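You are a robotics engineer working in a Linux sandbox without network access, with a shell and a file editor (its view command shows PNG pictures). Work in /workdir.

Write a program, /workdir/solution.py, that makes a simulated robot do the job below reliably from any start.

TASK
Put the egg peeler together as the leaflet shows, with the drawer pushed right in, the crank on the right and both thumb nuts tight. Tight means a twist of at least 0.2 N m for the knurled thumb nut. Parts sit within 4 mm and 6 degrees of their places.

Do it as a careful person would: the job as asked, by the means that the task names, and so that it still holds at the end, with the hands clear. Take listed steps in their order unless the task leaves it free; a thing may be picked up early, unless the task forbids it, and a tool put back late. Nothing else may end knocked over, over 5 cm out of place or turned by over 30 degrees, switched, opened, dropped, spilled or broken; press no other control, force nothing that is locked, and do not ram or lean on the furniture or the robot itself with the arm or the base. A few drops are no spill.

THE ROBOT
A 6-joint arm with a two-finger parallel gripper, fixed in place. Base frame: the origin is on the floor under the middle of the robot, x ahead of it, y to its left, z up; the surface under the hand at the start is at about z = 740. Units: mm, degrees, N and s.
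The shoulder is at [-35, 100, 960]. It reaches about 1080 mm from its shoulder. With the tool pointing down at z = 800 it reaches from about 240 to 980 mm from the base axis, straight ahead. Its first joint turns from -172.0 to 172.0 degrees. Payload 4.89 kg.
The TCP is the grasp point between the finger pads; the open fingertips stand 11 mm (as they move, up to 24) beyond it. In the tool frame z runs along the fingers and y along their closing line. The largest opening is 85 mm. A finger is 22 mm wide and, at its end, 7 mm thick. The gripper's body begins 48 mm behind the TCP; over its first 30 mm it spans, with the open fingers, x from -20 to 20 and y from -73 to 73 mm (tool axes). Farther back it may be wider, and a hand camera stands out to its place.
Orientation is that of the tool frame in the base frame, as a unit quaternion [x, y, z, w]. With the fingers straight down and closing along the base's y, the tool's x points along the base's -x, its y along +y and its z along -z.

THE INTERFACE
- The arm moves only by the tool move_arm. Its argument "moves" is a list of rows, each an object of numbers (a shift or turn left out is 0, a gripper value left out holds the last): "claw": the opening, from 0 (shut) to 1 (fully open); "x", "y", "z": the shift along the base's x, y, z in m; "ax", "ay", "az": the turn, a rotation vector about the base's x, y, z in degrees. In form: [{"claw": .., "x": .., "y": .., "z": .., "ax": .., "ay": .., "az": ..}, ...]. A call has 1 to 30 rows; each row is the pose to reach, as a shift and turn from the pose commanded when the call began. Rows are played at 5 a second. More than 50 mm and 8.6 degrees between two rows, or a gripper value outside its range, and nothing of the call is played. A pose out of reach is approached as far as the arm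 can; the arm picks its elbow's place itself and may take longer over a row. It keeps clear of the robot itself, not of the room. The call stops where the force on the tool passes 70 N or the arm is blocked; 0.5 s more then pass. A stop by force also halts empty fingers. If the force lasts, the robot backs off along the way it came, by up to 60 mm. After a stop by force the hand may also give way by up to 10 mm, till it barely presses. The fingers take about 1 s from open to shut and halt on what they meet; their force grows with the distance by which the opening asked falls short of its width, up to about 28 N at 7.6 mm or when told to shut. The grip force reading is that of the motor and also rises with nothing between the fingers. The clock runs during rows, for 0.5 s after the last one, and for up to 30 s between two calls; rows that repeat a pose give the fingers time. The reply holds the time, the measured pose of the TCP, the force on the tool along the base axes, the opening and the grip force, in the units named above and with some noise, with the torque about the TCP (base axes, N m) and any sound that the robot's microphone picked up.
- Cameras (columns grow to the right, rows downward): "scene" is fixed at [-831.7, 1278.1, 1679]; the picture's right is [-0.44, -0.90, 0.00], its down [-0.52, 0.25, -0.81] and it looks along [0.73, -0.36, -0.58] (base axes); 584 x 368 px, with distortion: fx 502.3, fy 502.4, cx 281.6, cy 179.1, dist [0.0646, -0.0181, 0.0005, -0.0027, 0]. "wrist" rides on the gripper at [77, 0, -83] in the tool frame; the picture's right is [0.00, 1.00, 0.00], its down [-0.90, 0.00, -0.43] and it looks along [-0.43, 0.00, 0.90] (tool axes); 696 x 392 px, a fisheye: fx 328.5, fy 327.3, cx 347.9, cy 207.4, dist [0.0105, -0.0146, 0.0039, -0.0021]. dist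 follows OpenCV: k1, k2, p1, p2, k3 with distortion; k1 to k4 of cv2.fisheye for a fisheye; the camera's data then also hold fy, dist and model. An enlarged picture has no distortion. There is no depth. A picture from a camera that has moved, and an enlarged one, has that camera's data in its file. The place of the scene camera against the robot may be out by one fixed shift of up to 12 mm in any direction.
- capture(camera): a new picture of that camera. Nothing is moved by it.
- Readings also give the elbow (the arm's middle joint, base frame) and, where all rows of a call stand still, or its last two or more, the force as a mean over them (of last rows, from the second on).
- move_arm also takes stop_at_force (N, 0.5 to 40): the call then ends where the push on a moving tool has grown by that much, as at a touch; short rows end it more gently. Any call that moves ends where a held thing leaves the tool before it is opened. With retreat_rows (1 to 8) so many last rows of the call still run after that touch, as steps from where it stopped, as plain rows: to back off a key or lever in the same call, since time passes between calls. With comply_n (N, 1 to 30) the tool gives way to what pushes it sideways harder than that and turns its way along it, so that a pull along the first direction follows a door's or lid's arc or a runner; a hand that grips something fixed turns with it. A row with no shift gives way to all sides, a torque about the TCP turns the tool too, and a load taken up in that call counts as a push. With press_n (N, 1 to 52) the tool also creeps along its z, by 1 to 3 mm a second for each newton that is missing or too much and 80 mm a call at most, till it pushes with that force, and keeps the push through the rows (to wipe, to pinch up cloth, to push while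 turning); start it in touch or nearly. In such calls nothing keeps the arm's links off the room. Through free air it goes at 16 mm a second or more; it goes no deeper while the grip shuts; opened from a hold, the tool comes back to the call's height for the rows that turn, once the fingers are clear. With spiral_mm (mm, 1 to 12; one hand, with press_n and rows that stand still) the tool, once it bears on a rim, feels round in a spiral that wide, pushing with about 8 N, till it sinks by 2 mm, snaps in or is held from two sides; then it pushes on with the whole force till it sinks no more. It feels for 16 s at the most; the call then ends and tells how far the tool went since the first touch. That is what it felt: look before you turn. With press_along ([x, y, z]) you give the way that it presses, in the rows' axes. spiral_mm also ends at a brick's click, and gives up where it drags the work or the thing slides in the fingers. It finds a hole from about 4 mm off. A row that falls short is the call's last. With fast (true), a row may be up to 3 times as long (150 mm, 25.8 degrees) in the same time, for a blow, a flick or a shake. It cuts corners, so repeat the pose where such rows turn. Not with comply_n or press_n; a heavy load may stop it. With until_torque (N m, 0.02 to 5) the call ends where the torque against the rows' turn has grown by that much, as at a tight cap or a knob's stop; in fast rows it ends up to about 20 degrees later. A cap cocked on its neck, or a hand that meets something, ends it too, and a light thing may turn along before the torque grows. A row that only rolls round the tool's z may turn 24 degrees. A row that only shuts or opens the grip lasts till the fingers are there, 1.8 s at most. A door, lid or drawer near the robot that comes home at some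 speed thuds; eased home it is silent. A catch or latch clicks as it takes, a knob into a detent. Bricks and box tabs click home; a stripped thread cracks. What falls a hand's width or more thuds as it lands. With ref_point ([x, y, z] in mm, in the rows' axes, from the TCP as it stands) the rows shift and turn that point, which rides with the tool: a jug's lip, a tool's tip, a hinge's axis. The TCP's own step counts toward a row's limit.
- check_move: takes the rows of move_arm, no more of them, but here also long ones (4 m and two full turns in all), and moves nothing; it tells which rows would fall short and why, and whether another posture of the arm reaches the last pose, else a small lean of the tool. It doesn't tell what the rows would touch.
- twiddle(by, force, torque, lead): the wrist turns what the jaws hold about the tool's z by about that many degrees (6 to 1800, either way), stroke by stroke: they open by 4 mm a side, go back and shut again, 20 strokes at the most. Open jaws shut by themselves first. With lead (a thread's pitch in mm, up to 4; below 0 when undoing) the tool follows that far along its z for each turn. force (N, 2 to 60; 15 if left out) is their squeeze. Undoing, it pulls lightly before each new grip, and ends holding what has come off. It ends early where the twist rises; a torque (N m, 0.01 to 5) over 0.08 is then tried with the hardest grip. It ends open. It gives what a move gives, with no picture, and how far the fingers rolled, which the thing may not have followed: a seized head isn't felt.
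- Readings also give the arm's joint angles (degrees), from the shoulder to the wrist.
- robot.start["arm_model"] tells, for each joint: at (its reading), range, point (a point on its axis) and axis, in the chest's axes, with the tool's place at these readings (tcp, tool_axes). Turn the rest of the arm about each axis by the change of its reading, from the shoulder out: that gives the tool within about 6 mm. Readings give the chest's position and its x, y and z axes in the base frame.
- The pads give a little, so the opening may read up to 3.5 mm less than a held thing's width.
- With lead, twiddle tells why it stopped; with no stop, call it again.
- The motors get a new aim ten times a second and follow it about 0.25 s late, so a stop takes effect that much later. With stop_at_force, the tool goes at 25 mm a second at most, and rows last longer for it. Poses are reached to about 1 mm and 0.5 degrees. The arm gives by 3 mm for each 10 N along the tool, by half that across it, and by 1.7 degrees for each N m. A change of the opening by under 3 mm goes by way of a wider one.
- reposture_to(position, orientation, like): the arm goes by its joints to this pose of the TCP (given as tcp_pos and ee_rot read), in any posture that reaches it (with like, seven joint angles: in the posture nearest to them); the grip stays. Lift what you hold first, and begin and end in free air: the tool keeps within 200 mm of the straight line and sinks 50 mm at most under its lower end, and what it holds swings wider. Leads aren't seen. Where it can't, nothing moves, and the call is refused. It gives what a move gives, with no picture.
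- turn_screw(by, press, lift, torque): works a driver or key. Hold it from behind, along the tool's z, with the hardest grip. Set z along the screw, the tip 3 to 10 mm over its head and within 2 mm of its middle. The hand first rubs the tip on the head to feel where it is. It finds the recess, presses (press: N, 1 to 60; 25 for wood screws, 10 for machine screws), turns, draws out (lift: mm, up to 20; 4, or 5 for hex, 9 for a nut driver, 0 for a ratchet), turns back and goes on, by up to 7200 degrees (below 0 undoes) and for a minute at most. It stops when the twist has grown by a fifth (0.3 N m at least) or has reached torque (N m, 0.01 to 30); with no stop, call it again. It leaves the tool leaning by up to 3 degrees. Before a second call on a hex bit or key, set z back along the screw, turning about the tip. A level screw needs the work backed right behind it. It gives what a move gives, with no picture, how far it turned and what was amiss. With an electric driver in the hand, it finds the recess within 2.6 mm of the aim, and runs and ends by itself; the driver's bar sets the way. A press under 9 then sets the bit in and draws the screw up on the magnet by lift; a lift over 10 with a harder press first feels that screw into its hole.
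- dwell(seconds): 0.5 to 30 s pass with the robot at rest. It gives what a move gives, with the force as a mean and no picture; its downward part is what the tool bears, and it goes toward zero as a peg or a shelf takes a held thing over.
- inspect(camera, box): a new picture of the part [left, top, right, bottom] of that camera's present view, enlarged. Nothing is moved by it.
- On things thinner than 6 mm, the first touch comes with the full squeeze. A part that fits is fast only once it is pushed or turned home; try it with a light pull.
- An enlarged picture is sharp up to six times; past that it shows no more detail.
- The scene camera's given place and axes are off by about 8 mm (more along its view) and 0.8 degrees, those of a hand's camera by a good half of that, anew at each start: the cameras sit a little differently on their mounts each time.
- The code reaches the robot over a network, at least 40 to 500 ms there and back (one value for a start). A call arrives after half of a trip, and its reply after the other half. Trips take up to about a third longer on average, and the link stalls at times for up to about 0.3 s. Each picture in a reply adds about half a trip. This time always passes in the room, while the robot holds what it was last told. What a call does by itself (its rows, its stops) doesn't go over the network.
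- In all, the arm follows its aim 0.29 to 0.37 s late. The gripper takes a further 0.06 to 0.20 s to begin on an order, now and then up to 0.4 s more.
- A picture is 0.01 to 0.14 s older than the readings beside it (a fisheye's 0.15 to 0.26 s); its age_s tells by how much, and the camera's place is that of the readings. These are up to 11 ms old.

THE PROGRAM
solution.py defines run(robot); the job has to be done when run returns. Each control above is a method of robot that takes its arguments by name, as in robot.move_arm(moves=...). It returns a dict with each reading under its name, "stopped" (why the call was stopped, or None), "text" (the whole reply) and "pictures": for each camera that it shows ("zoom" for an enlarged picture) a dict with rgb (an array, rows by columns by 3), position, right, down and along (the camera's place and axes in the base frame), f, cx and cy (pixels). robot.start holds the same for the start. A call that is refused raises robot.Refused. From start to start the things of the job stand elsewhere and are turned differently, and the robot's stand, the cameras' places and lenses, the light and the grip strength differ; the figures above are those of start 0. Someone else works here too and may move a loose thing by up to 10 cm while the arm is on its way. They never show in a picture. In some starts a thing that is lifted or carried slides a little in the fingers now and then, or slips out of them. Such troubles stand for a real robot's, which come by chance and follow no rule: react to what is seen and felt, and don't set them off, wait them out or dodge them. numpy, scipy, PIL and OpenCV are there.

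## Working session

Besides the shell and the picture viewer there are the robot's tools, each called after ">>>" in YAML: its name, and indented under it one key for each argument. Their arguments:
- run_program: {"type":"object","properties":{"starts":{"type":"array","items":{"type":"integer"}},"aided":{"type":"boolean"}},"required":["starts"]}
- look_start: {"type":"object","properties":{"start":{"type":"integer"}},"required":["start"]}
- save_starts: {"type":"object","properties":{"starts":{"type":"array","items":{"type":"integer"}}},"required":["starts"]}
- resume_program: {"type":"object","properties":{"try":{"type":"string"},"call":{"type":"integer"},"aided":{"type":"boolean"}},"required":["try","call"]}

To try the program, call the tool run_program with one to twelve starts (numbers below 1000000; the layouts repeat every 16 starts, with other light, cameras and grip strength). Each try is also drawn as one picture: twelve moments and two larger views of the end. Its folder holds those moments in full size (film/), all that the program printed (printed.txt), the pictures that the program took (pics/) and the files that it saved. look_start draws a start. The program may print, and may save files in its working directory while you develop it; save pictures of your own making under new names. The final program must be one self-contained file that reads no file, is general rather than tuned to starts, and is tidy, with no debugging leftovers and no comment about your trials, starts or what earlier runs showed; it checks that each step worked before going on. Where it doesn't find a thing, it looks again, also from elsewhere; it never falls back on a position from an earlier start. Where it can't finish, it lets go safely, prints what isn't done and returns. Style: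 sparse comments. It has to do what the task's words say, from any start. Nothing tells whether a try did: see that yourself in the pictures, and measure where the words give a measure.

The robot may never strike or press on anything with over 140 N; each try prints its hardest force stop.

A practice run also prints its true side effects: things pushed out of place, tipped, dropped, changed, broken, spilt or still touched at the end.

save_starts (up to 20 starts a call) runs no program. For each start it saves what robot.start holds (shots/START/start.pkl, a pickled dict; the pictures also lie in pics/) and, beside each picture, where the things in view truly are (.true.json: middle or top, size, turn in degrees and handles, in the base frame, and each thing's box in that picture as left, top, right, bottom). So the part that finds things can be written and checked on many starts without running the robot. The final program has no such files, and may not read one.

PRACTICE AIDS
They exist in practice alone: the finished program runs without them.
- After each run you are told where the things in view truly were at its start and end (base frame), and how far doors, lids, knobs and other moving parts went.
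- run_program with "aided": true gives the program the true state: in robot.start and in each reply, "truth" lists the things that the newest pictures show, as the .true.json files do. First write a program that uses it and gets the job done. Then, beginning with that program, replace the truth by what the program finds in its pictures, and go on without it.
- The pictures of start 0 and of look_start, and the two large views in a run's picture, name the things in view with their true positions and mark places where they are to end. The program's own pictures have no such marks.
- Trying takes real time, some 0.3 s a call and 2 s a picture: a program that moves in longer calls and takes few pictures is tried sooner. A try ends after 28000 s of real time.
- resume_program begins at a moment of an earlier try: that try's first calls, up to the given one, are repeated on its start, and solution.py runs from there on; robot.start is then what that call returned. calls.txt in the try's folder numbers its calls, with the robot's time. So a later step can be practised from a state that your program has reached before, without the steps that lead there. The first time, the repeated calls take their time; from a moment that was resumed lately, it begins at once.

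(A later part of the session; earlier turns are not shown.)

```bash
cd /workdir; ls; wc -l src/*.py; cat src/i_hand.py
```

```text
__pycache__
cal.pkl
dev.py
dim2.py
dim3.py
dimfit.py
e1.py
e10.py
e11.py
e12.py
e13.py
e14.py
e15.py
e16.py
e17.py
e18.py
e19.py
e2.py
e3.py
e4.py
e5.py
e6.py
e7.py
e8.py
e9.py
e_.py
ed.py
frame6.npy
geo.py
he6.npy
lay.py
lg.py
lint.py
log.txt
m.py
mfit.py
mk.sh
mkr.sh
mks.sh
mount6.npy
pics
pm.py
runs
s_.py
shots
sol_026.py
solution.py
src
src_015
src_all.py
start0
t1.py
t10.py
t11.py
t12.py
t13.py
t14.py
t15.py
t16.py
t17.py
t18.py
t19.py
t2.py
t20.py
t21.py
t22.py
t23.py
t24.py
t25.py
t26.py
t3.py
t4.py
t5.py
t6.py
t7.py
t8.py
t9.py
tc.py
tc2.py
tc3.py
tc4.py
v
x
xlib.py
   104 src/a_base.py
   270 src/b_shapes.py
   185 src/c_vision.py
   340 src/d_find.py
   216 src/e_arm.py
   277 src/f_bench.py
   162 src/g_grips.py
   112 src/h_plan.py
   234 src/i_hand.py
   358 src/j_job.py
  2258 total


# ---------------------------------------------------------------- picking, carrying and seating

PLAY_IN_HAND = {SPIRAL: (2, 2, 2, 4, 2, 3), PIPE: (0.5, 0.2, 0.7, 0.4, 1, 2), DRAWER: (2, 0.3, 1.5, 1, 0.5, 0.3),
                FUNNEL: (0.7, 0.2, 1, 0.3, 1, 0), NUT: (0.7, 0.1, 0.3, 0, 1, 0), ROLLER: (2, 0.1, 2, 0, 3, 0.1)}
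SPINDLES = {PIPE: Z, SPIRAL: X}


class Hand:
    def __init__(self, bench):
        self.bench, self.arm, self.held = bench, bench.arm, None

    def pinches(self, width):
        return max(width - 4.5, 1.5) < self.arm.gap < width + 3.5

    def hang(self, *targets):
        """How far the hand, its wrist or what it holds reach under the tool: now, upright or at a target."""
        depths = [24.0]
        for T in (self.arm.aim, *targets):
            depths += [T[2, 3] - lowest(T, MAX_GAP), T[2, 3] - self.arm.wrist_balls(T)[:, 2].min() + WRIST_RADIUS]
            for t in (T, upright(T) if lean(T) > STEEP else T) if self.held else ():
                depths.append(T[2, 3] - footprint(self.held.shape, t @ self.held.T)[:, 2].min())
        return max(depths)

    def cruise(self, *targets):
        """The tool's level at which it passes over everything."""
        return self.bench.top + 22 + self.hang(*targets)

    def travel(self, target, **options):
        self.arm.travel(self.arm.within_reach(target), self.cruise(target), rest=2, **options)

    def nudge(self, shift, force):
        """Shifts the tool slowly along the frame's axes, till it meets that force."""
        self.arm.move(pose(*self.bench.F[:3, :3] @ shift) @ self.arm.aim, step=0.35, stop_at_force=force)

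    def spot(self, part):
        """Measures the part in a close picture."""
        (shape, T), others = part, self.bench.things(part)
        view, turns = self.arm.look(footprint(shape, T, 15)), bool(KINDS[shape].period or lean(T) > 20)
        level, axes = levelled(shape, T)
        guess = scan(level, axes, [view], (8, 8, 0, 0, 0, 4 * turns), (1, 1, 1, 1, 1, 0.5), others)
        fit = refine(level, guess, [view], (3, 3, 0, 3 * (shape is SPIRAL), 0, 2 * turns), others)
        note('spot', shape.name, fit, untwist(inv(axes) @ fit.T), view=view, draw=[(shape, fit.T @ level.local)])  #dev
        if fit.support < (0.35 if shape is SPIRAL else 0.42 if part.fallen else 0.55):
            part.fallen = True
            raise Trouble(f'the {shape.name} is not where it was')
        part.T = fit.T @ level.local

    def pick(self, transfer):
        arm, part, grip = self.arm, transfer.part, transfer.grip
        symmetry = inv(part.T) @ transfer.source
        self.travel(transfer.source @ grip.T @ pose(z=-100), gap=grip.width + PICK_PLAY)
        self.spot(part)
        part.T = part.T @ symmetry
        goal = part.T @ grip.T
        arm.go(goal @ pose(z=-65), rest=0)
        stopped = arm.move(goal, step=5, stop_at_force=5)
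        note('descend', stopped, untwist(inv(goal) @ arm.T), arm.force)  #dev
        tips = rectangle((-8, 8), (-arm.gap / 2 - 4, arm.gap / 2 + 4)) + tip_length(arm.gap) * Z
        part.bumps = np.vstack([part.bumps, np.insert(apply(arm.T, tips), 3, 0, axis=1)])
        if stopped:
            if (inv(goal) @ arm.T)[2, 3] < -3:
                raise Trouble(f'the fingers met something above the {part.shape.name}')
            arm.go(arm.aim @ pose(z=-1.5))
        arm.grip(0)
        note('grip', arm.gap, grip.width, arm.reading['finger_force'], arm.force)  #dev
        if not self.pinches(grip.width):
            raise Trouble(f'the fingers missed the {part.shape.name}')
        self.held = Held(part, grip)
        self.held.pinch = twist(untwist(inv(arm.T) @ goal) * [1, 0, 1, 0, 1, 0]) @ self.held.pinch
        self.bench.loose.remove(part)
        bottom, top = arm.aim, raised(arm.aim, 30)
        if arm.move(top, step=5, stop_at_force=14, rest=3) and arm.move(top, step=2, stop_at_force=14, rest=3):
            arm.move(bottom, step=2, stop_at_force=20)
            self.bench.loose.append(part)
            self.let_go()
            raise Trouble(f'the {part.shape.name} does not come up')
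        part.bumps = part.bumps[:0]
        note('lifted', arm.gap, arm.force, arm.torque)  #dev

    def drag(self, part, shift):
        """Slides a flat part over the table under the fingertips."""
        arm, points, gap = self.arm, self.bench.obstacles(part, False), 40
        top = part.centre + (tip_length(gap) + 2) * Z
        poses = [tool(top, heading(part.T) + turn) for turn in (90, -90, 0, 180)]
        poses = [T for T in poses if all(map(arm.reaches, (raised(T, 50), shift @ T)))]
        if not poses:
            raise Trouble(f'the {part.shape.name} is out of reach')
        T = max(poses, key=lambda T: min(12, *(clearance(t, gap, points, 0) for t in (T, shift @ T))))
        self.travel(raised(T, 50), gap=gap)
        if arm.move(raised(T, 8), step=5, stop_at_force=5) or not arm.move(raised(T, -6), step=0.7, stop_at_force=5):
            raise Trouble(f'the fingers did not come to rest on the {part.shape.name}')
        note('pressed', arm.force, untwist(inv(T) @ arm.T))  #dev
        arm.move(shift @ arm.aim, step=3, stop_at_force=14)
        note('dragged', arm.force, untwist(inv(T) @ arm.T))  #dev
        arm.go(raised(arm.aim, 50), step=15)
        part.T = shift @ part.T

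    def let_go(self):
        arm, width = self.arm, self.held.grip.width
        self.held = None
        arm.grip(width + RELEASE_PLAY)
        arm.go(arm.within_reach(arm.aim @ pose(z=-70)), step=20)

    def measure_held(self, view):
        """Updates how the part lies in the fingers, where it may have slid."""
        held = self.held
        shape = held.shape
        if not self.pinches(held.grip.width):
            raise Trouble(f'the {shape.name} is not in the fingers')
        play = PLAY_IN_HAND.get(shape, (1, 0.1, 0.4, 0.2, 1, 0.1))
        slide = np.array([1, 0, held.grip.width > 10, 0, held.grip.width > 10 and shape is not DRAWER, 0])
        if held.part.fallen:
            play = np.maximum(play, slide * [2, 0, 2, 0, 3, 0] + [0, 0, 0, 1.5, 0, 0])
        start = view.hand @ held.pinch
        fits = [refine(held, start, [view], play)]
        for angle in range(-24, 25, 3) if shape in SPINDLES else (0,):
            spun = start @ twist(np.r_[0, 0, 0, angle * held.local[:3, :3] @ SPINDLES.get(shape, Z)])
            slid = scan(held, spun, [view], slide * [10, 0, 12, 0, 14, 0], [1] * 6)
            fits.append(refine(held, slid, [view], np.maximum(play, 2.5 * slide)))

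        def merit(fit):
            return fit.count * (fit.support - 0.4 + 0.07 * (fit is fits[0]) - 0.005 * norm(untwist(inv(start) @ fit.T)))
        fit = max(fits, key=merit)
        note('held', shape.name, fits[0], untwist(inv(start) @ fits[0].T), *([] if fit is fits[0] else ['SLID', fit, untwist(inv(start) @ fit.T)]), view=view, draw=[(held, fit.T)])  #dev
        if fit.support > 0.3:
            held.pinch = inv(view.hand) @ fit.T

    def present(self, seat, height):
        """Carries the part over its seat and checks on both it and the frame."""
        arm, bench, held = self.arm, self.bench, self.held
        for measured in (False, True):
            self.travel(held.tool_for(bench.F @ pose(-0.4 * seat[0, 3], 0, height) @ seat))
            view = arm.look(whole=held.shape is not DRAWER)
            self.measure_held(view)
            others = [*bench.built()[1:], (held.shape, view.hand @ held.T)]
            fit = refine(FRAME, bench.F, [view], (2, 2, 0, 0, 0, 0.5), others)
            note('frame', fit, untwist(inv(bench.F) @ fit.T), view=view, draw=[(FRAME, fit.T)], others=others)  #dev
            shift = norm(untwist(inv(bench.F) @ fit.T)[[0, 1, 5]] * [1, 1, 2])
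            if measured or fit.count < 60 or fit.support > 0.5 and shift < 1.8:
                return
            if not bench.follow_frame(bench.F, self.hang()):
                raise Trouble('the frame is not where it was')

    def lower(self, P, entry, tip=(0, 0, 0), tolerance=0.15):
        """Lowers the part to P, circling lightly where it bears; its tip meets its guides entry mm above P.

        Returns whether it went in.
        """
        arm, held = self.arm, self.held
        goal, target, point = held.tool_for(P), apply(P, tip), apply(held.T, tip)
        clear = max(entry, self.bench.top - target[2]) + 14
        while clear > entry + 14 and arm.posture(raised(goal, clear))[2] < 8:
            clear -= 4
        arm.square_up(raised(goal, clear), tolerance)
        seated, weight, moment = arm.aim.copy(), arm.force, arm.torque
        seated[:3, 3] = target - arm.T[:3, :3] @ point

        def offset():
            return apply(arm.T, point) - target

        def sink(level, step, force):
            stopped = arm.move(pose(*centre, level) @ seated, step=step, stop_at_force=force, rest=3)
            note('sunk', bool(stopped), offset(), untwist(inv(P) @ arm.T @ held.T)[3:], arm.force - weight, (arm.torque - moment) @ arm.T[:3, :3])  #dev
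            return bool(stopped) or (arm.force - weight)[2] > 2 or abs((arm.torque - moment) @ arm.T[:3, 1]) > 0.09

        centre, radii = np.zeros(2), [1.3, 2.0, 2.7, 1.6, 2.3, 3.0]
        arm.go(raised(seated, clear), rest=0)
        blocked, deep, rim = sink(entry + 4, 5, 4), 0, -np.inf
        while offset()[2] > 1.5 and deep < 3:
            inside = offset()[2] < entry - 5
            rim = max(rim, offset()[2]) if blocked and not inside else -np.inf
            push = (arm.force - weight)[:2]
            if inside and norm(push) > 2.5:
                centre, deep = centre + 0.2 * push, deep + 0.5 * blocked
            elif blocked:
                if not radii:
                    break
                radius, level, deep = radii.pop(0), max(offset()[2] - 1.2, rim - 3), deep + inside
                circle = [pose(*radius * direction(a)[:2], level) @ seated for a in np.linspace(0, 360, int(5.5 * radius) + 1)]
                caught = arm.move(*circle, pose(z=level) @ seated, stop_at_force=7, rest=0)
                centre = offset()[:2] if caught else np.zeros(2)
                note('circled', radius, bool(caught), offset())  #dev
            depth = 3 if blocked and not inside else 14 if inside else 7
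            blocked = sink(max(offset()[2] - depth, rim - 5.5, -1.5), 2.5 if inside else 1, 6 if inside else 3)
        if offset()[2] < max(entry - 5, 1.5):
            return True
        arm.move(raised(arm.aim, clear - offset()[2]), step=5, stop_at_force=14)
        return False

    def set_down(self, P):
        """Puts the held part on the table or back on its rest; failing that, on what it meets there."""
        arm, held, part = self.arm, self.held, self.held.part
        self.travel(raised(held.tool_for(P), self.bench.top - P[2, 3] + 30))
        self.measure_held(arm.look(whole=True))
        above = raised(held.tool_for(P), 32)
        P = arm.within_reach(above) @ inv(above) @ P
        if self.lower(P, 16 if part.shape in (PIPE, GUARD, FUNNEL) else 10, tolerance=0.4):
            part.T = held.tool_for(P) @ held.T
        else:
            arm.move(raised(held.tool_for(P), -2), step=2, stop_at_force=3)
            part.T, part.fallen = arm.T @ held.T, True
        self.bench.loose.append(part)
        self.let_go()

    def confirm(self, shape, seat):
        """Checks in pictures from two sides that the part sits in the frame; returns its measured seat."""
        arm, bench = self.arm, self.bench
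        P, others, views = bench.F @ seat, bench.built(), []
        centre, box = apply(P, shape.points.mean(0)), footprint(shape, P, 12)
        yaw, turn = tool_angles(arm.aim)[0], 40 if shape is DRAWER else 70
        if lean(arm.aim) < STEEP and norm(arm.aim[:3, 3] - centre) < 220:
            arm.go(arm.within_reach(raised(arm.aim, 40)), rest=2)
            views.append(arm.look(box))
        else:
            yaw = heading(bench.F) + 90 if shape is DRAWER else arm.outward(centre)
        for side in sorted((yaw + turn, yaw - turn), key=lambda side: abs(wrap(side - arm.outward(centre)))):
            T = arm.viewpoint(centre, 230, side, 10, bench.top + 91) if len(views) < 2 else None
            if T is not None:
                self.travel(T, gap=MAX_GAP)
                views.append(arm.look(box))
        guesses = [P @ pose(roll=roll) for roll in range(-30, 31, 6)] if shape is SPIRAL else [P]
        guess = max(guesses, key=lambda T: refine(shape, T, views, (1, 0.5, 0.5, 2, 0, 0), others, (1.0,)).support)
        fit = refine(shape, guess, views, (3, 3, 3, 2, 2, 2), others, (3, 2, 1.2, 0.7, 0.4, 0.3))
        if fit.support < 0.7 and shape not in (SPIRAL, DRAWER):
            other = settle(shape, guess, views, others)
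            note('  settled', fit, other, untwist(inv(P) @ other.T))  #dev
            fit = other if other.support > fit.support + 0.12 else fit
        note('confirm', shape.name, fit, untwist(inv(P) @ fit.T), deviation(shape, fit.T, P), view=views[0], draw=[(shape, fit.T)], others=others)  #dev
        note('  second', view=views[-1], draw=[(shape, fit.T)], others=others)  #dev
        if fit.support < (0.3 if shape in (SPIRAL, DRAWER) else 0.45) or deviation(shape, fit.T, P) > 4:
            raise Trouble(f'the {shape.name} does not sit in its place')
        return inv(bench.F) @ fit.T
```

```bash
cd /workdir; cat src/j_job.py
```

```text
# ---------------------------------------------------------------- the leaflet's steps

BAR_TOP, NUT_LOOSE, FUNNEL_SEAT = WALL_TOP + 16, STUD_TOP - 8.8, WALL_TOP + 73.5
BAR_PLAY, TIGHT, ATTEMPTS = 0.6, 0.3, 7


def on_its_way(shape, T, home):
    """Whether a part at T is at home, or only has to be pushed or screwed there."""
    if shape is DRAWER:
        home = pose(y=np.clip(T[1, 3], -115, 0)) @ home
    if shape is NUT:
        home = raised(home, np.clip(T[2, 3] - BAR_TOP, 0, 7))
    return min(deviation(shape, T @ symmetry, home) for symmetry in SYMMETRIES[shape]) < 4


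class Job:
    def __init__(self, robot):
        self.arm = Arm(robot)
        self.bench = Bench(self.arm)
        self.hand = Hand(self.bench)

    def way_aside(self, part, frames=()):
        places = self.bench.free_places(part, frames or [self.bench.F])
        return Transfer(self.bench, part, places, 40, GRIPS[part.shape] + tube_grips() * (part.shape is PIPE))

    def put_aside(self, transfer, limit=12.0):
        """Moves a part to a free place, unless that costs more than the limit; returns whether it did."""
        part = transfer.part
        note('aside', part.shape.name, transfer.cost, *([] if transfer.cost > limit else [transfer.grip.pitch, transfer.grip.width, lean(transfer.source @ transfer.grip.T), lean(transfer.target @ transfer.grip.T), transfer.target[:3, 2], transfer.target[:3, 3]]))  #dev
        if transfer.cost > limit:
            return False
        self.hand.pick(transfer)
        self.hand.set_down(transfer.target)
        if part.fallen:
            self.check_on(part)
        return True

    def check_on(self, part):
        if not self.bench.examine(part, part.T, 80, self.bench.things(part)):
            raise Trouble(f'the {part.shape.name} is not where it was put')

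    def slide_out(self, transfer, plan):
        """Drags a flat part away from what it lies against, if that helps; returns whether it did."""
        bench, grid, part = self.bench, self.bench.grid, transfer.part
        (shape, start), options = part, []
        taken = np.any([bench.wood, *(grid.hull(footprint(*thing)) for thing in bench.things(part))], 0)
        for reach, angle in itertools.product((22, 70, 130), range(0, 360, 30)):
            shift = pose(*reach * direction(heading(start) + angle))
            swept = grid.hull(np.vstack([footprint(shape, start), footprint(shape, shift @ start)]))
            if not (swept & ~grid.hull(footprint(shape, start, 6)) & (taken | ~bench.open & (reach > 25))).any():
                part.T = shift @ start
                options.append((plan(part).cost + reach / 100, shift))
        part.T = start
        cost, shift = min(options, key=lambda option: option[0], default=(np.inf, None))
        note('slide', transfer.cost, cost, len(options), shift is None or shift[:3, 3])  #dev
        if cost >= transfer.cost - 2:
            return False
        self.hand.drag(part, shift)
        self.check_on(part)
        return True

    def turn_frame(self, path):
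        """Turns the frame along the start of the path, with the open fingers astride a panel like a spanner."""
        arm, bench, sense = self.arm, self.bench, path[0][0]
        frames = [bench.F] + [F for _, F in itertools.takewhile(lambda step: step[0] == sense, path[:10])]
        points, options = bench.obstacles(FRAME), []
        for side, yaw in itertools.product((-1, 1), (90, -90)):
            slack, tight = (tool((0, side * 63, 90), yaw - sense * angle) for angle in (30, 14))
            first, room, count = arm.unwound(frames[0] @ slack)[3], 25.0, 0
            for F in frames:
                poses = F @ slack, F @ tight, raised(F @ slack, 60)
                room = min(room, clearance(F @ slack, MAX_GAP, points, bench.table))
                if room < 2 or not all(arm.reaches(T) and abs(arm.unwound(T)[3] - first) < 150 for T in poses):
                    break
                count += 1
                options.append((count + 0.1 * room + 0.5 * (side * yaw > 0), count, slack, tight))
        options = [option for option in options if option[1] > 1]
        if not options:
            raise Trouble('the frame cannot be turned')
        _, count, slack, tight = max(options, key=lambda option: option[0])
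        note('turn', sense, count - 1, len(path), tool_angles(slack), slack[:3, 3])  #dev
        arm.travel(raised(bench.F @ slack, 60), self.hand.cruise(), gap=MAX_GAP)
        if arm.move(bench.F @ slack, step=5, stop_at_force=6):
            raise Trouble('the fingers met the frame')
        arm.go(*(F @ tight for F in frames[:count]), step=8, turn=2.5)
        end = frames[count - 1]
        arm.go(end @ slack, turn=4)
        arm.go(raised(end @ slack, 60), step=15)
        if not bench.follow_frame(end):
            raise Trouble('the frame is not where it was turned to')

    def make_room(self):
        for _ in range(16):
            plan = FramePlan(self.bench)
            note('plan', plan.cost, [int(s) for s, _ in plan.path], [p.shape.name for p in plan.aside])  #dev
            if plan.aside and not plan.aside[0].stubborn:
                if not self.put_aside(self.way_aside(plan.aside[0], [self.bench.F, *(F for _, F in plan.path)])):
                    plan.aside[0].stubborn = 30.0
            elif plan.path:
                self.turn_frame(plan.path)
            else:
                return

    def clear_about(self, transfer, plan):
        """Puts aside a part that is in the way of the transfer; returns whether there was one."""
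        bench, part = self.bench, transfer.part
        loose, options = bench.loose, []
        for other in loose:
            if other is not part and norm(other.centre - part.centre) < 250 and bench.free_places(other, [bench.F]):
                bench.loose = [p for p in loose if p is not other]
                options.append((plan(part).cost + 5 * (other.shape in (PIPE, FUNNEL)), other))
        bench.loose = loose
        cost, other = min(options, key=lambda option: option[0], default=(np.inf, None))
        return cost < transfer.cost - 3 and self.put_aside(self.way_aside(other))

    def take(self, shape, seats, lift, grips=None):
        """Picks up the handiest part of that shape; seats are (pose in the frame, cost). Returns the seat."""
        bench = self.bench
        targets = [(bench.F @ seat, cost) for seat, cost in seats]

        def by_table(part):
            return part.fallen and (shape in (DRAWER, NUT) or shape is BAR and lean(part.T) > 45)

        def plan(part):
            return self.way_aside(part) if by_table(part) else Transfer(bench, part, targets, lift, grips)
        for moves in range(6):
            transfer = min(map(plan, bench.of(shape)), key=lambda t: t.cost + 5 * by_table(t.part))
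            part = transfer.part
            if by_table(part):
                if self.put_aside(transfer, 15) or self.clear_about(transfer, plan) or self.put_aside(transfer, 40):
                    continue
                break
            if transfer.cost > (8 if part.fallen else 4) and moves < (3 if part.fallen else 1):
                if part.fallen and self.clear_about(transfer, plan):
                    continue
                if shape is GUARD and lean(part.T) > 75 and self.slide_out(transfer, plan):
                    continue
                if self.put_aside(self.way_aside(part), min(transfer.cost - 2.5, 15)):
                    continue
            note('take', shape.name, transfer.cost, *([] if transfer.cost == np.inf else [transfer.grip.pitch, tool_angles(transfer.source @ transfer.grip.T), tool_angles(transfer.target @ transfer.grip.T)]))  #dev
            if transfer.cost > (60 if part.fallen else 1000):
                break
            self.hand.pick(transfer)
            return inv(bench.F) @ transfer.target
        raise Trouble(f'the {shape.name} is out of reach')

    def insert(self, seat, entry, tip=(0, 0, 0), tolerance=0.15):
        for _ in range(3):
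            self.hand.present(seat, entry + 70)
            if self.hand.lower(self.bench.F @ seat, entry, tip, tolerance):
                return
        raise Trouble(f'the {self.hand.held.shape.name} does not go in')

    def drawer(self, home):
        self.make_room()
        arm, bench, hand = self.arm, self.bench, self.hand
        seat = self.take(DRAWER, [(pose(0, -130, 3) @ home, 0)], 60)

        def at(y, z):
            return bench.F @ pose(0, y, FLOOR + z) @ inv(hand.held.T)
        points, gap = bench.obstacles(), hand.held.grip.width + RELEASE_PLAY
        for height in (3.3, 4.5, 2.2):
            hand.present(seat, 110)
            y = next((y for y in range(-40, -90, -2) if clearance(at(y, 0), gap, points, 0) > 4), -62)
            arm.go(arm.within_reach(at(-134, 110)), at(-134, 60), rest=0)
            stopped = arm.move(at(-134, height), step=5, stop_at_force=5) or arm.move(at(y, height), step=4, stop_at_force=5)
            note('drawer in', y, bool(stopped), untwist(inv(bench.F) @ arm.T @ hand.held.T), arm.force)  #dev
            if (inv(bench.F) @ arm.T @ hand.held.T)[1, 3] > y - 12:
                break
            arm.go(raised(at(-134, 0), arm.aim[2, 3] - at(0, 0)[2, 3]), step=10)
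        else:
            raise Trouble('the shell drawer does not go in')
        arm.move(raised(arm.aim, -height - 1), step=1, stop_at_force=2)
        hand.held = None
        arm.grip(gap)
        arm.move(raised(arm.aim, 30), step=10, stop_at_force=6)
        arm.go(bench.F @ pose(0, -25) @ inv(bench.F) @ raised(arm.aim, 20))
        return pose(0, y - 12, FLOOR)

    def push_drawer(self, left):
        arm, y = self.arm, left[1, 3]

        def pusher(y, z=0):
            return self.bench.F @ tool((0, y - 92, 8 + z), 90, 10) @ pose(z=-tip_length(0))
        arm.travel(pusher(y - 12, 60), self.hand.cruise(), gap=0)
        if arm.move(pusher(y - 12), step=5, stop_at_force=5):
            raise Trouble('the fingers met something before the drawer')
        for force in (5, 7, 9):
            if (inv(pusher(0)) @ arm.T)[0, 3] > 6:
                arm.move(pusher(-5), step=4, stop_at_force=force + 1, rest=0)
            arm.move(pusher(4), step=0.8, stop_at_force=force)
            note('drawer pushed', untwist(inv(pusher(0)) @ arm.T), arm.force)  #dev
            short = (inv(pusher(0)) @ arm.T)[0, 3]
            if short < 1.5:
                break
        arm.go(self.bench.F @ pose(0, -15) @ inv(self.bench.F) @ arm.aim, step=15)
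        arm.go(arm.within_reach(self.bench.F @ pose(0, -15, 70) @ inv(self.bench.F) @ arm.aim), step=15)
        if short > 3:
            raise Trouble('the shell drawer does not go right in')

    def roller(self, home):
        seats = [(raised(home, dz) @ flip, 0.05 * dz) for dz in (0, 14, 17, 20, 23) for flip in FLIPS]
        seat = self.take(ROLLER, seats, 70)
        self.insert(seat, WALL_TOP + 3.8 - seat[2, 3])
        self.hand.let_go()
        return home

    def spiral(self, home):
        seat = self.take(SPIRAL, [(home @ pose(roll=roll), 0) for roll in range(-120, 121, 10)], 50)
        self.insert(seat, WALL_TOP - SPIRAL_SLOT)
        self.hand.let_go()
        return home

    def bar(self, home):
        """Both bars go against the same side of their posts, which keeps their holes as far apart as the pipe's legs."""
        seat = self.take(BAR, [(pose(-BAR_PLAY) @ home @ flip, 0) for flip in FLIPS], 50)
        self.insert(seat, STUD_TOP - WALL_TOP, apply(inv(seat), seat[:3, 3] - POST_Y * Y), 0.2)
        self.hand.nudge(3.5 * X, 3)
        note('nudged', untwist(inv(self.bench.F) @ self.arm.T @ self.hand.held.T @ inv(seat))[:3], self.arm.force)  #dev
        self.hand.let_go()
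        return home

    def nut(self, home):
        loose = raised(home, NUT_LOOSE - BAR_TOP)
        seat = self.take(NUT, [(loose @ turn, 0) for turn in ALL_ROUND], 30, GRIPS[NUT][:1])
        self.insert(seat, STUD_TOP - NUT_LOOSE, tolerance=1.0)
        self.hand.let_go()
        return loose

    def tighten(self, left):
        arm, bench, grip = self.arm, self.bench, GRIPS[NUT][0]
        level, gap = np.clip(left[2, 3], BAR_TOP, NUT_LOOSE), grip.width + RELEASE_PLAY
        nut = Part(NUT, bench.F @ pose(np.sign(left[0, 3]) * POST_X, -POST_Y, level))
        transfer = Transfer(bench, nut, [(nut.T @ turn, 0) for turn in ALL_ROUND], 30, [grip])
        if transfer.cost == np.inf:
            raise Trouble('the thumb nut is out of reach')
        start = transfer.target @ grip.T
        self.hand.travel(raised(start, 30), gap=gap)
        if arm.move(start, step=4, stop_at_force=5):
            raise Trouble('the fingers met the thumb nut')
        for _ in range(6):
            reply = arm.call('twiddle', by=1800, torque=TIGHT, lead=1.0, force=20)
            arm.lose_aim()
            note('twiddle', untwist(inv(start) @ arm.T)[:3], lean(arm.T), reply['text'].split('chest axes')[1][50:])  #dev
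            if reply['stopped']:
                break
            level = max(BAR_TOP, level - reply['fingers rolled'] / 400)
            arm.go(raised(start, level - (inv(bench.F) @ nut.T)[2, 3]), gap=gap, free=True)
        arm.grip(gap + RELEASE_PLAY)
        arm.go(arm.within_reach(raised(arm.aim, 50)), step=20)
        if 'torque asked for' not in (reply['stopped'] or ''):
            raise Trouble(f'the thumb nut is not tight: {reply["stopped"]}')

    def guard(self, home):
        """A guard held across its height is only started in its slots, tilted to keep the wrist off the table."""
        starts = [(raised(home, dz) @ pose(roll=-5), 0.1 * dz - 1.5) for dz in (18, 20, 22)]
        seat = self.take(GUARD, [(T @ flip, cost) for T, cost in [(home, 0), *starts] for flip in FLIPS], 80)
        self.insert(seat, WALL_TOP - seat[2, 3])
        self.hand.let_go()
        return home

    def pipe(self, home):
        seat = self.take(PIPE, [(home @ flip, 0) for flip in FLIPS], 50)
        self.insert(seat, BAR_TOP - WALL_TOP, tolerance=0.12)
        short = (inv(self.bench.F @ home) @ self.arm.T @ self.hand.held.T)[2, 3]
        if short > 2:
            self.hand.nudge(-(short + 4) * Z, 15)
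        self.hand.let_go()
        return home

    def funnel(self, home):
        """The pipe may lean in its holes; it is stood upright by the funnel."""
        off = apply(dict(self.bench.fitted)[PIPE], HUB_TOP * Z)[1]
        seat = self.take(FUNNEL, [(pose(y=off) @ home @ turn, 0) for turn in ALL_ROUND], 35)
        self.insert(seat, WALL_TOP + HUB_TOP - FUNNEL_SEAT, tolerance=1.0)
        if abs(off) > 1.5:
            self.hand.nudge(-off * Y, 4)
        self.hand.let_go()
        return home

    def withdraw(self):
        """Puts back what is held, or notes where it was lost, and takes the empty hand up."""
        arm, hand = self.arm, self.hand
        arm.lose_aim()
        if hand.held and hand.pinches(hand.held.grip.width):
            hand.set_down(hand.held.part.T)
        elif hand.held:
            self.bench.astray.append(Part(hand.held.shape, arm.T @ hand.held.T, True))
            hand.held = None
        if arm.reading['finger_force'] > 5 and arm.gap > 1.5:
            arm.grip(arm.gap + RELEASE_PLAY)
        arm.move(arm.within_reach(arm.aim @ pose(z=-70)), step=15, stop_at_force=15)
        if lean(arm.aim) > STEEP:
            hand.travel(upright(raised(arm.aim, max(0.0, hand.cruise() - arm.aim[2, 3]))))

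    def steps(self):
        """Each step's name, part, seat, and the ways to place the part and to finish."""
        return [('drawer', DRAWER, pose(0, 0.2, FLOOR), self.drawer, self.push_drawer),
                ('front roller', ROLLER, pose(0, -ROLLER_Y, ROLLER_SLOT + 3.8), self.roller),
                ('back roller', ROLLER, pose(0, ROLLER_Y, ROLLER_SLOT + 3.8), self.roller),
                ('feed spiral', SPIRAL, pose(0, SPIRAL_Y, SPIRAL_SLOT + 3.5, roll=90), self.spiral),
                ('left bar', BAR, pose(BAR_PLAY - POST_X, 0, WALL_TOP, 90), self.bar),
                ('right bar', BAR, pose(BAR_PLAY + POST_X, 0, WALL_TOP, 90), self.bar),
                ('left nut', NUT, pose(-POST_X, -POST_Y, BAR_TOP), self.nut, self.tighten),
                ('right nut', NUT, pose(POST_X, -POST_Y, BAR_TOP), self.nut, self.tighten),
                ('splash guard', GUARD, pose(0, GUARD_Y, GUARD_SEAT), self.guard),
                ('spray pipe', PIPE, pose(BAR_PLAY, 0, WALL_TOP), self.pipe),
                ('funnel', FUNNEL, pose(BAR_PLAY, 0, FUNNEL_SEAT), self.funnel)]

    def persist(self, name, shape, home, place, finish=None):
        """Does a step; after any trouble it looks anew and goes on from what it finds. Returns whether it worked."""
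        bench, left = self.bench, None
        for attempt in range(ATTEMPTS):
            try:
                if attempt:
                    self.withdraw()
                if not bench.calibrated:
                    bench.survey(set(bench.missing))
                elif attempt or not bench.of(shape):
                    bench.survey({shape})
                note('STEP', name)  #dev
                for part in bench.of(shape):
                    if on_its_way(shape, inv(bench.F) @ part.T, home):
                        bench.loose.remove(part)
                        left = inv(bench.F) @ part.T
                if left is None or not bench.lost(shape):
                    left = None
                    if not bench.of(shape):
                        print(f'{name}: the part is not to be seen')
                        return False
                    left = place(home)
                if finish:
                    finish(left)
                seat = self.hand.confirm(shape, home)
                bench.book(shape, seat if shape is PIPE else home)
                return True
            except (Trouble, ValueError, cv2.error) as trouble:
                note('TROUBLE', trouble, '' if isinstance(trouble, Trouble) else traceback.format_exc())  #dev
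                print(f'{name}: {trouble}')
                if left is not None and not any(part.shape is shape for part in bench.astray):
                    bench.astray.append(Part(shape, bench.F @ left, True))
        return False


def run(robot):
    job = Job(robot)
    steps = job.steps()
    while steps and job.persist(*steps[0]):
        steps.pop(0)
    for _ in range(3):
        try:
            job.withdraw()
            break
        except Trouble as trouble:
            print(trouble)
    print('Not done: ' + ', '.join(step[0] for step in steps) if steps else 'The egg peeler is put together.')
```

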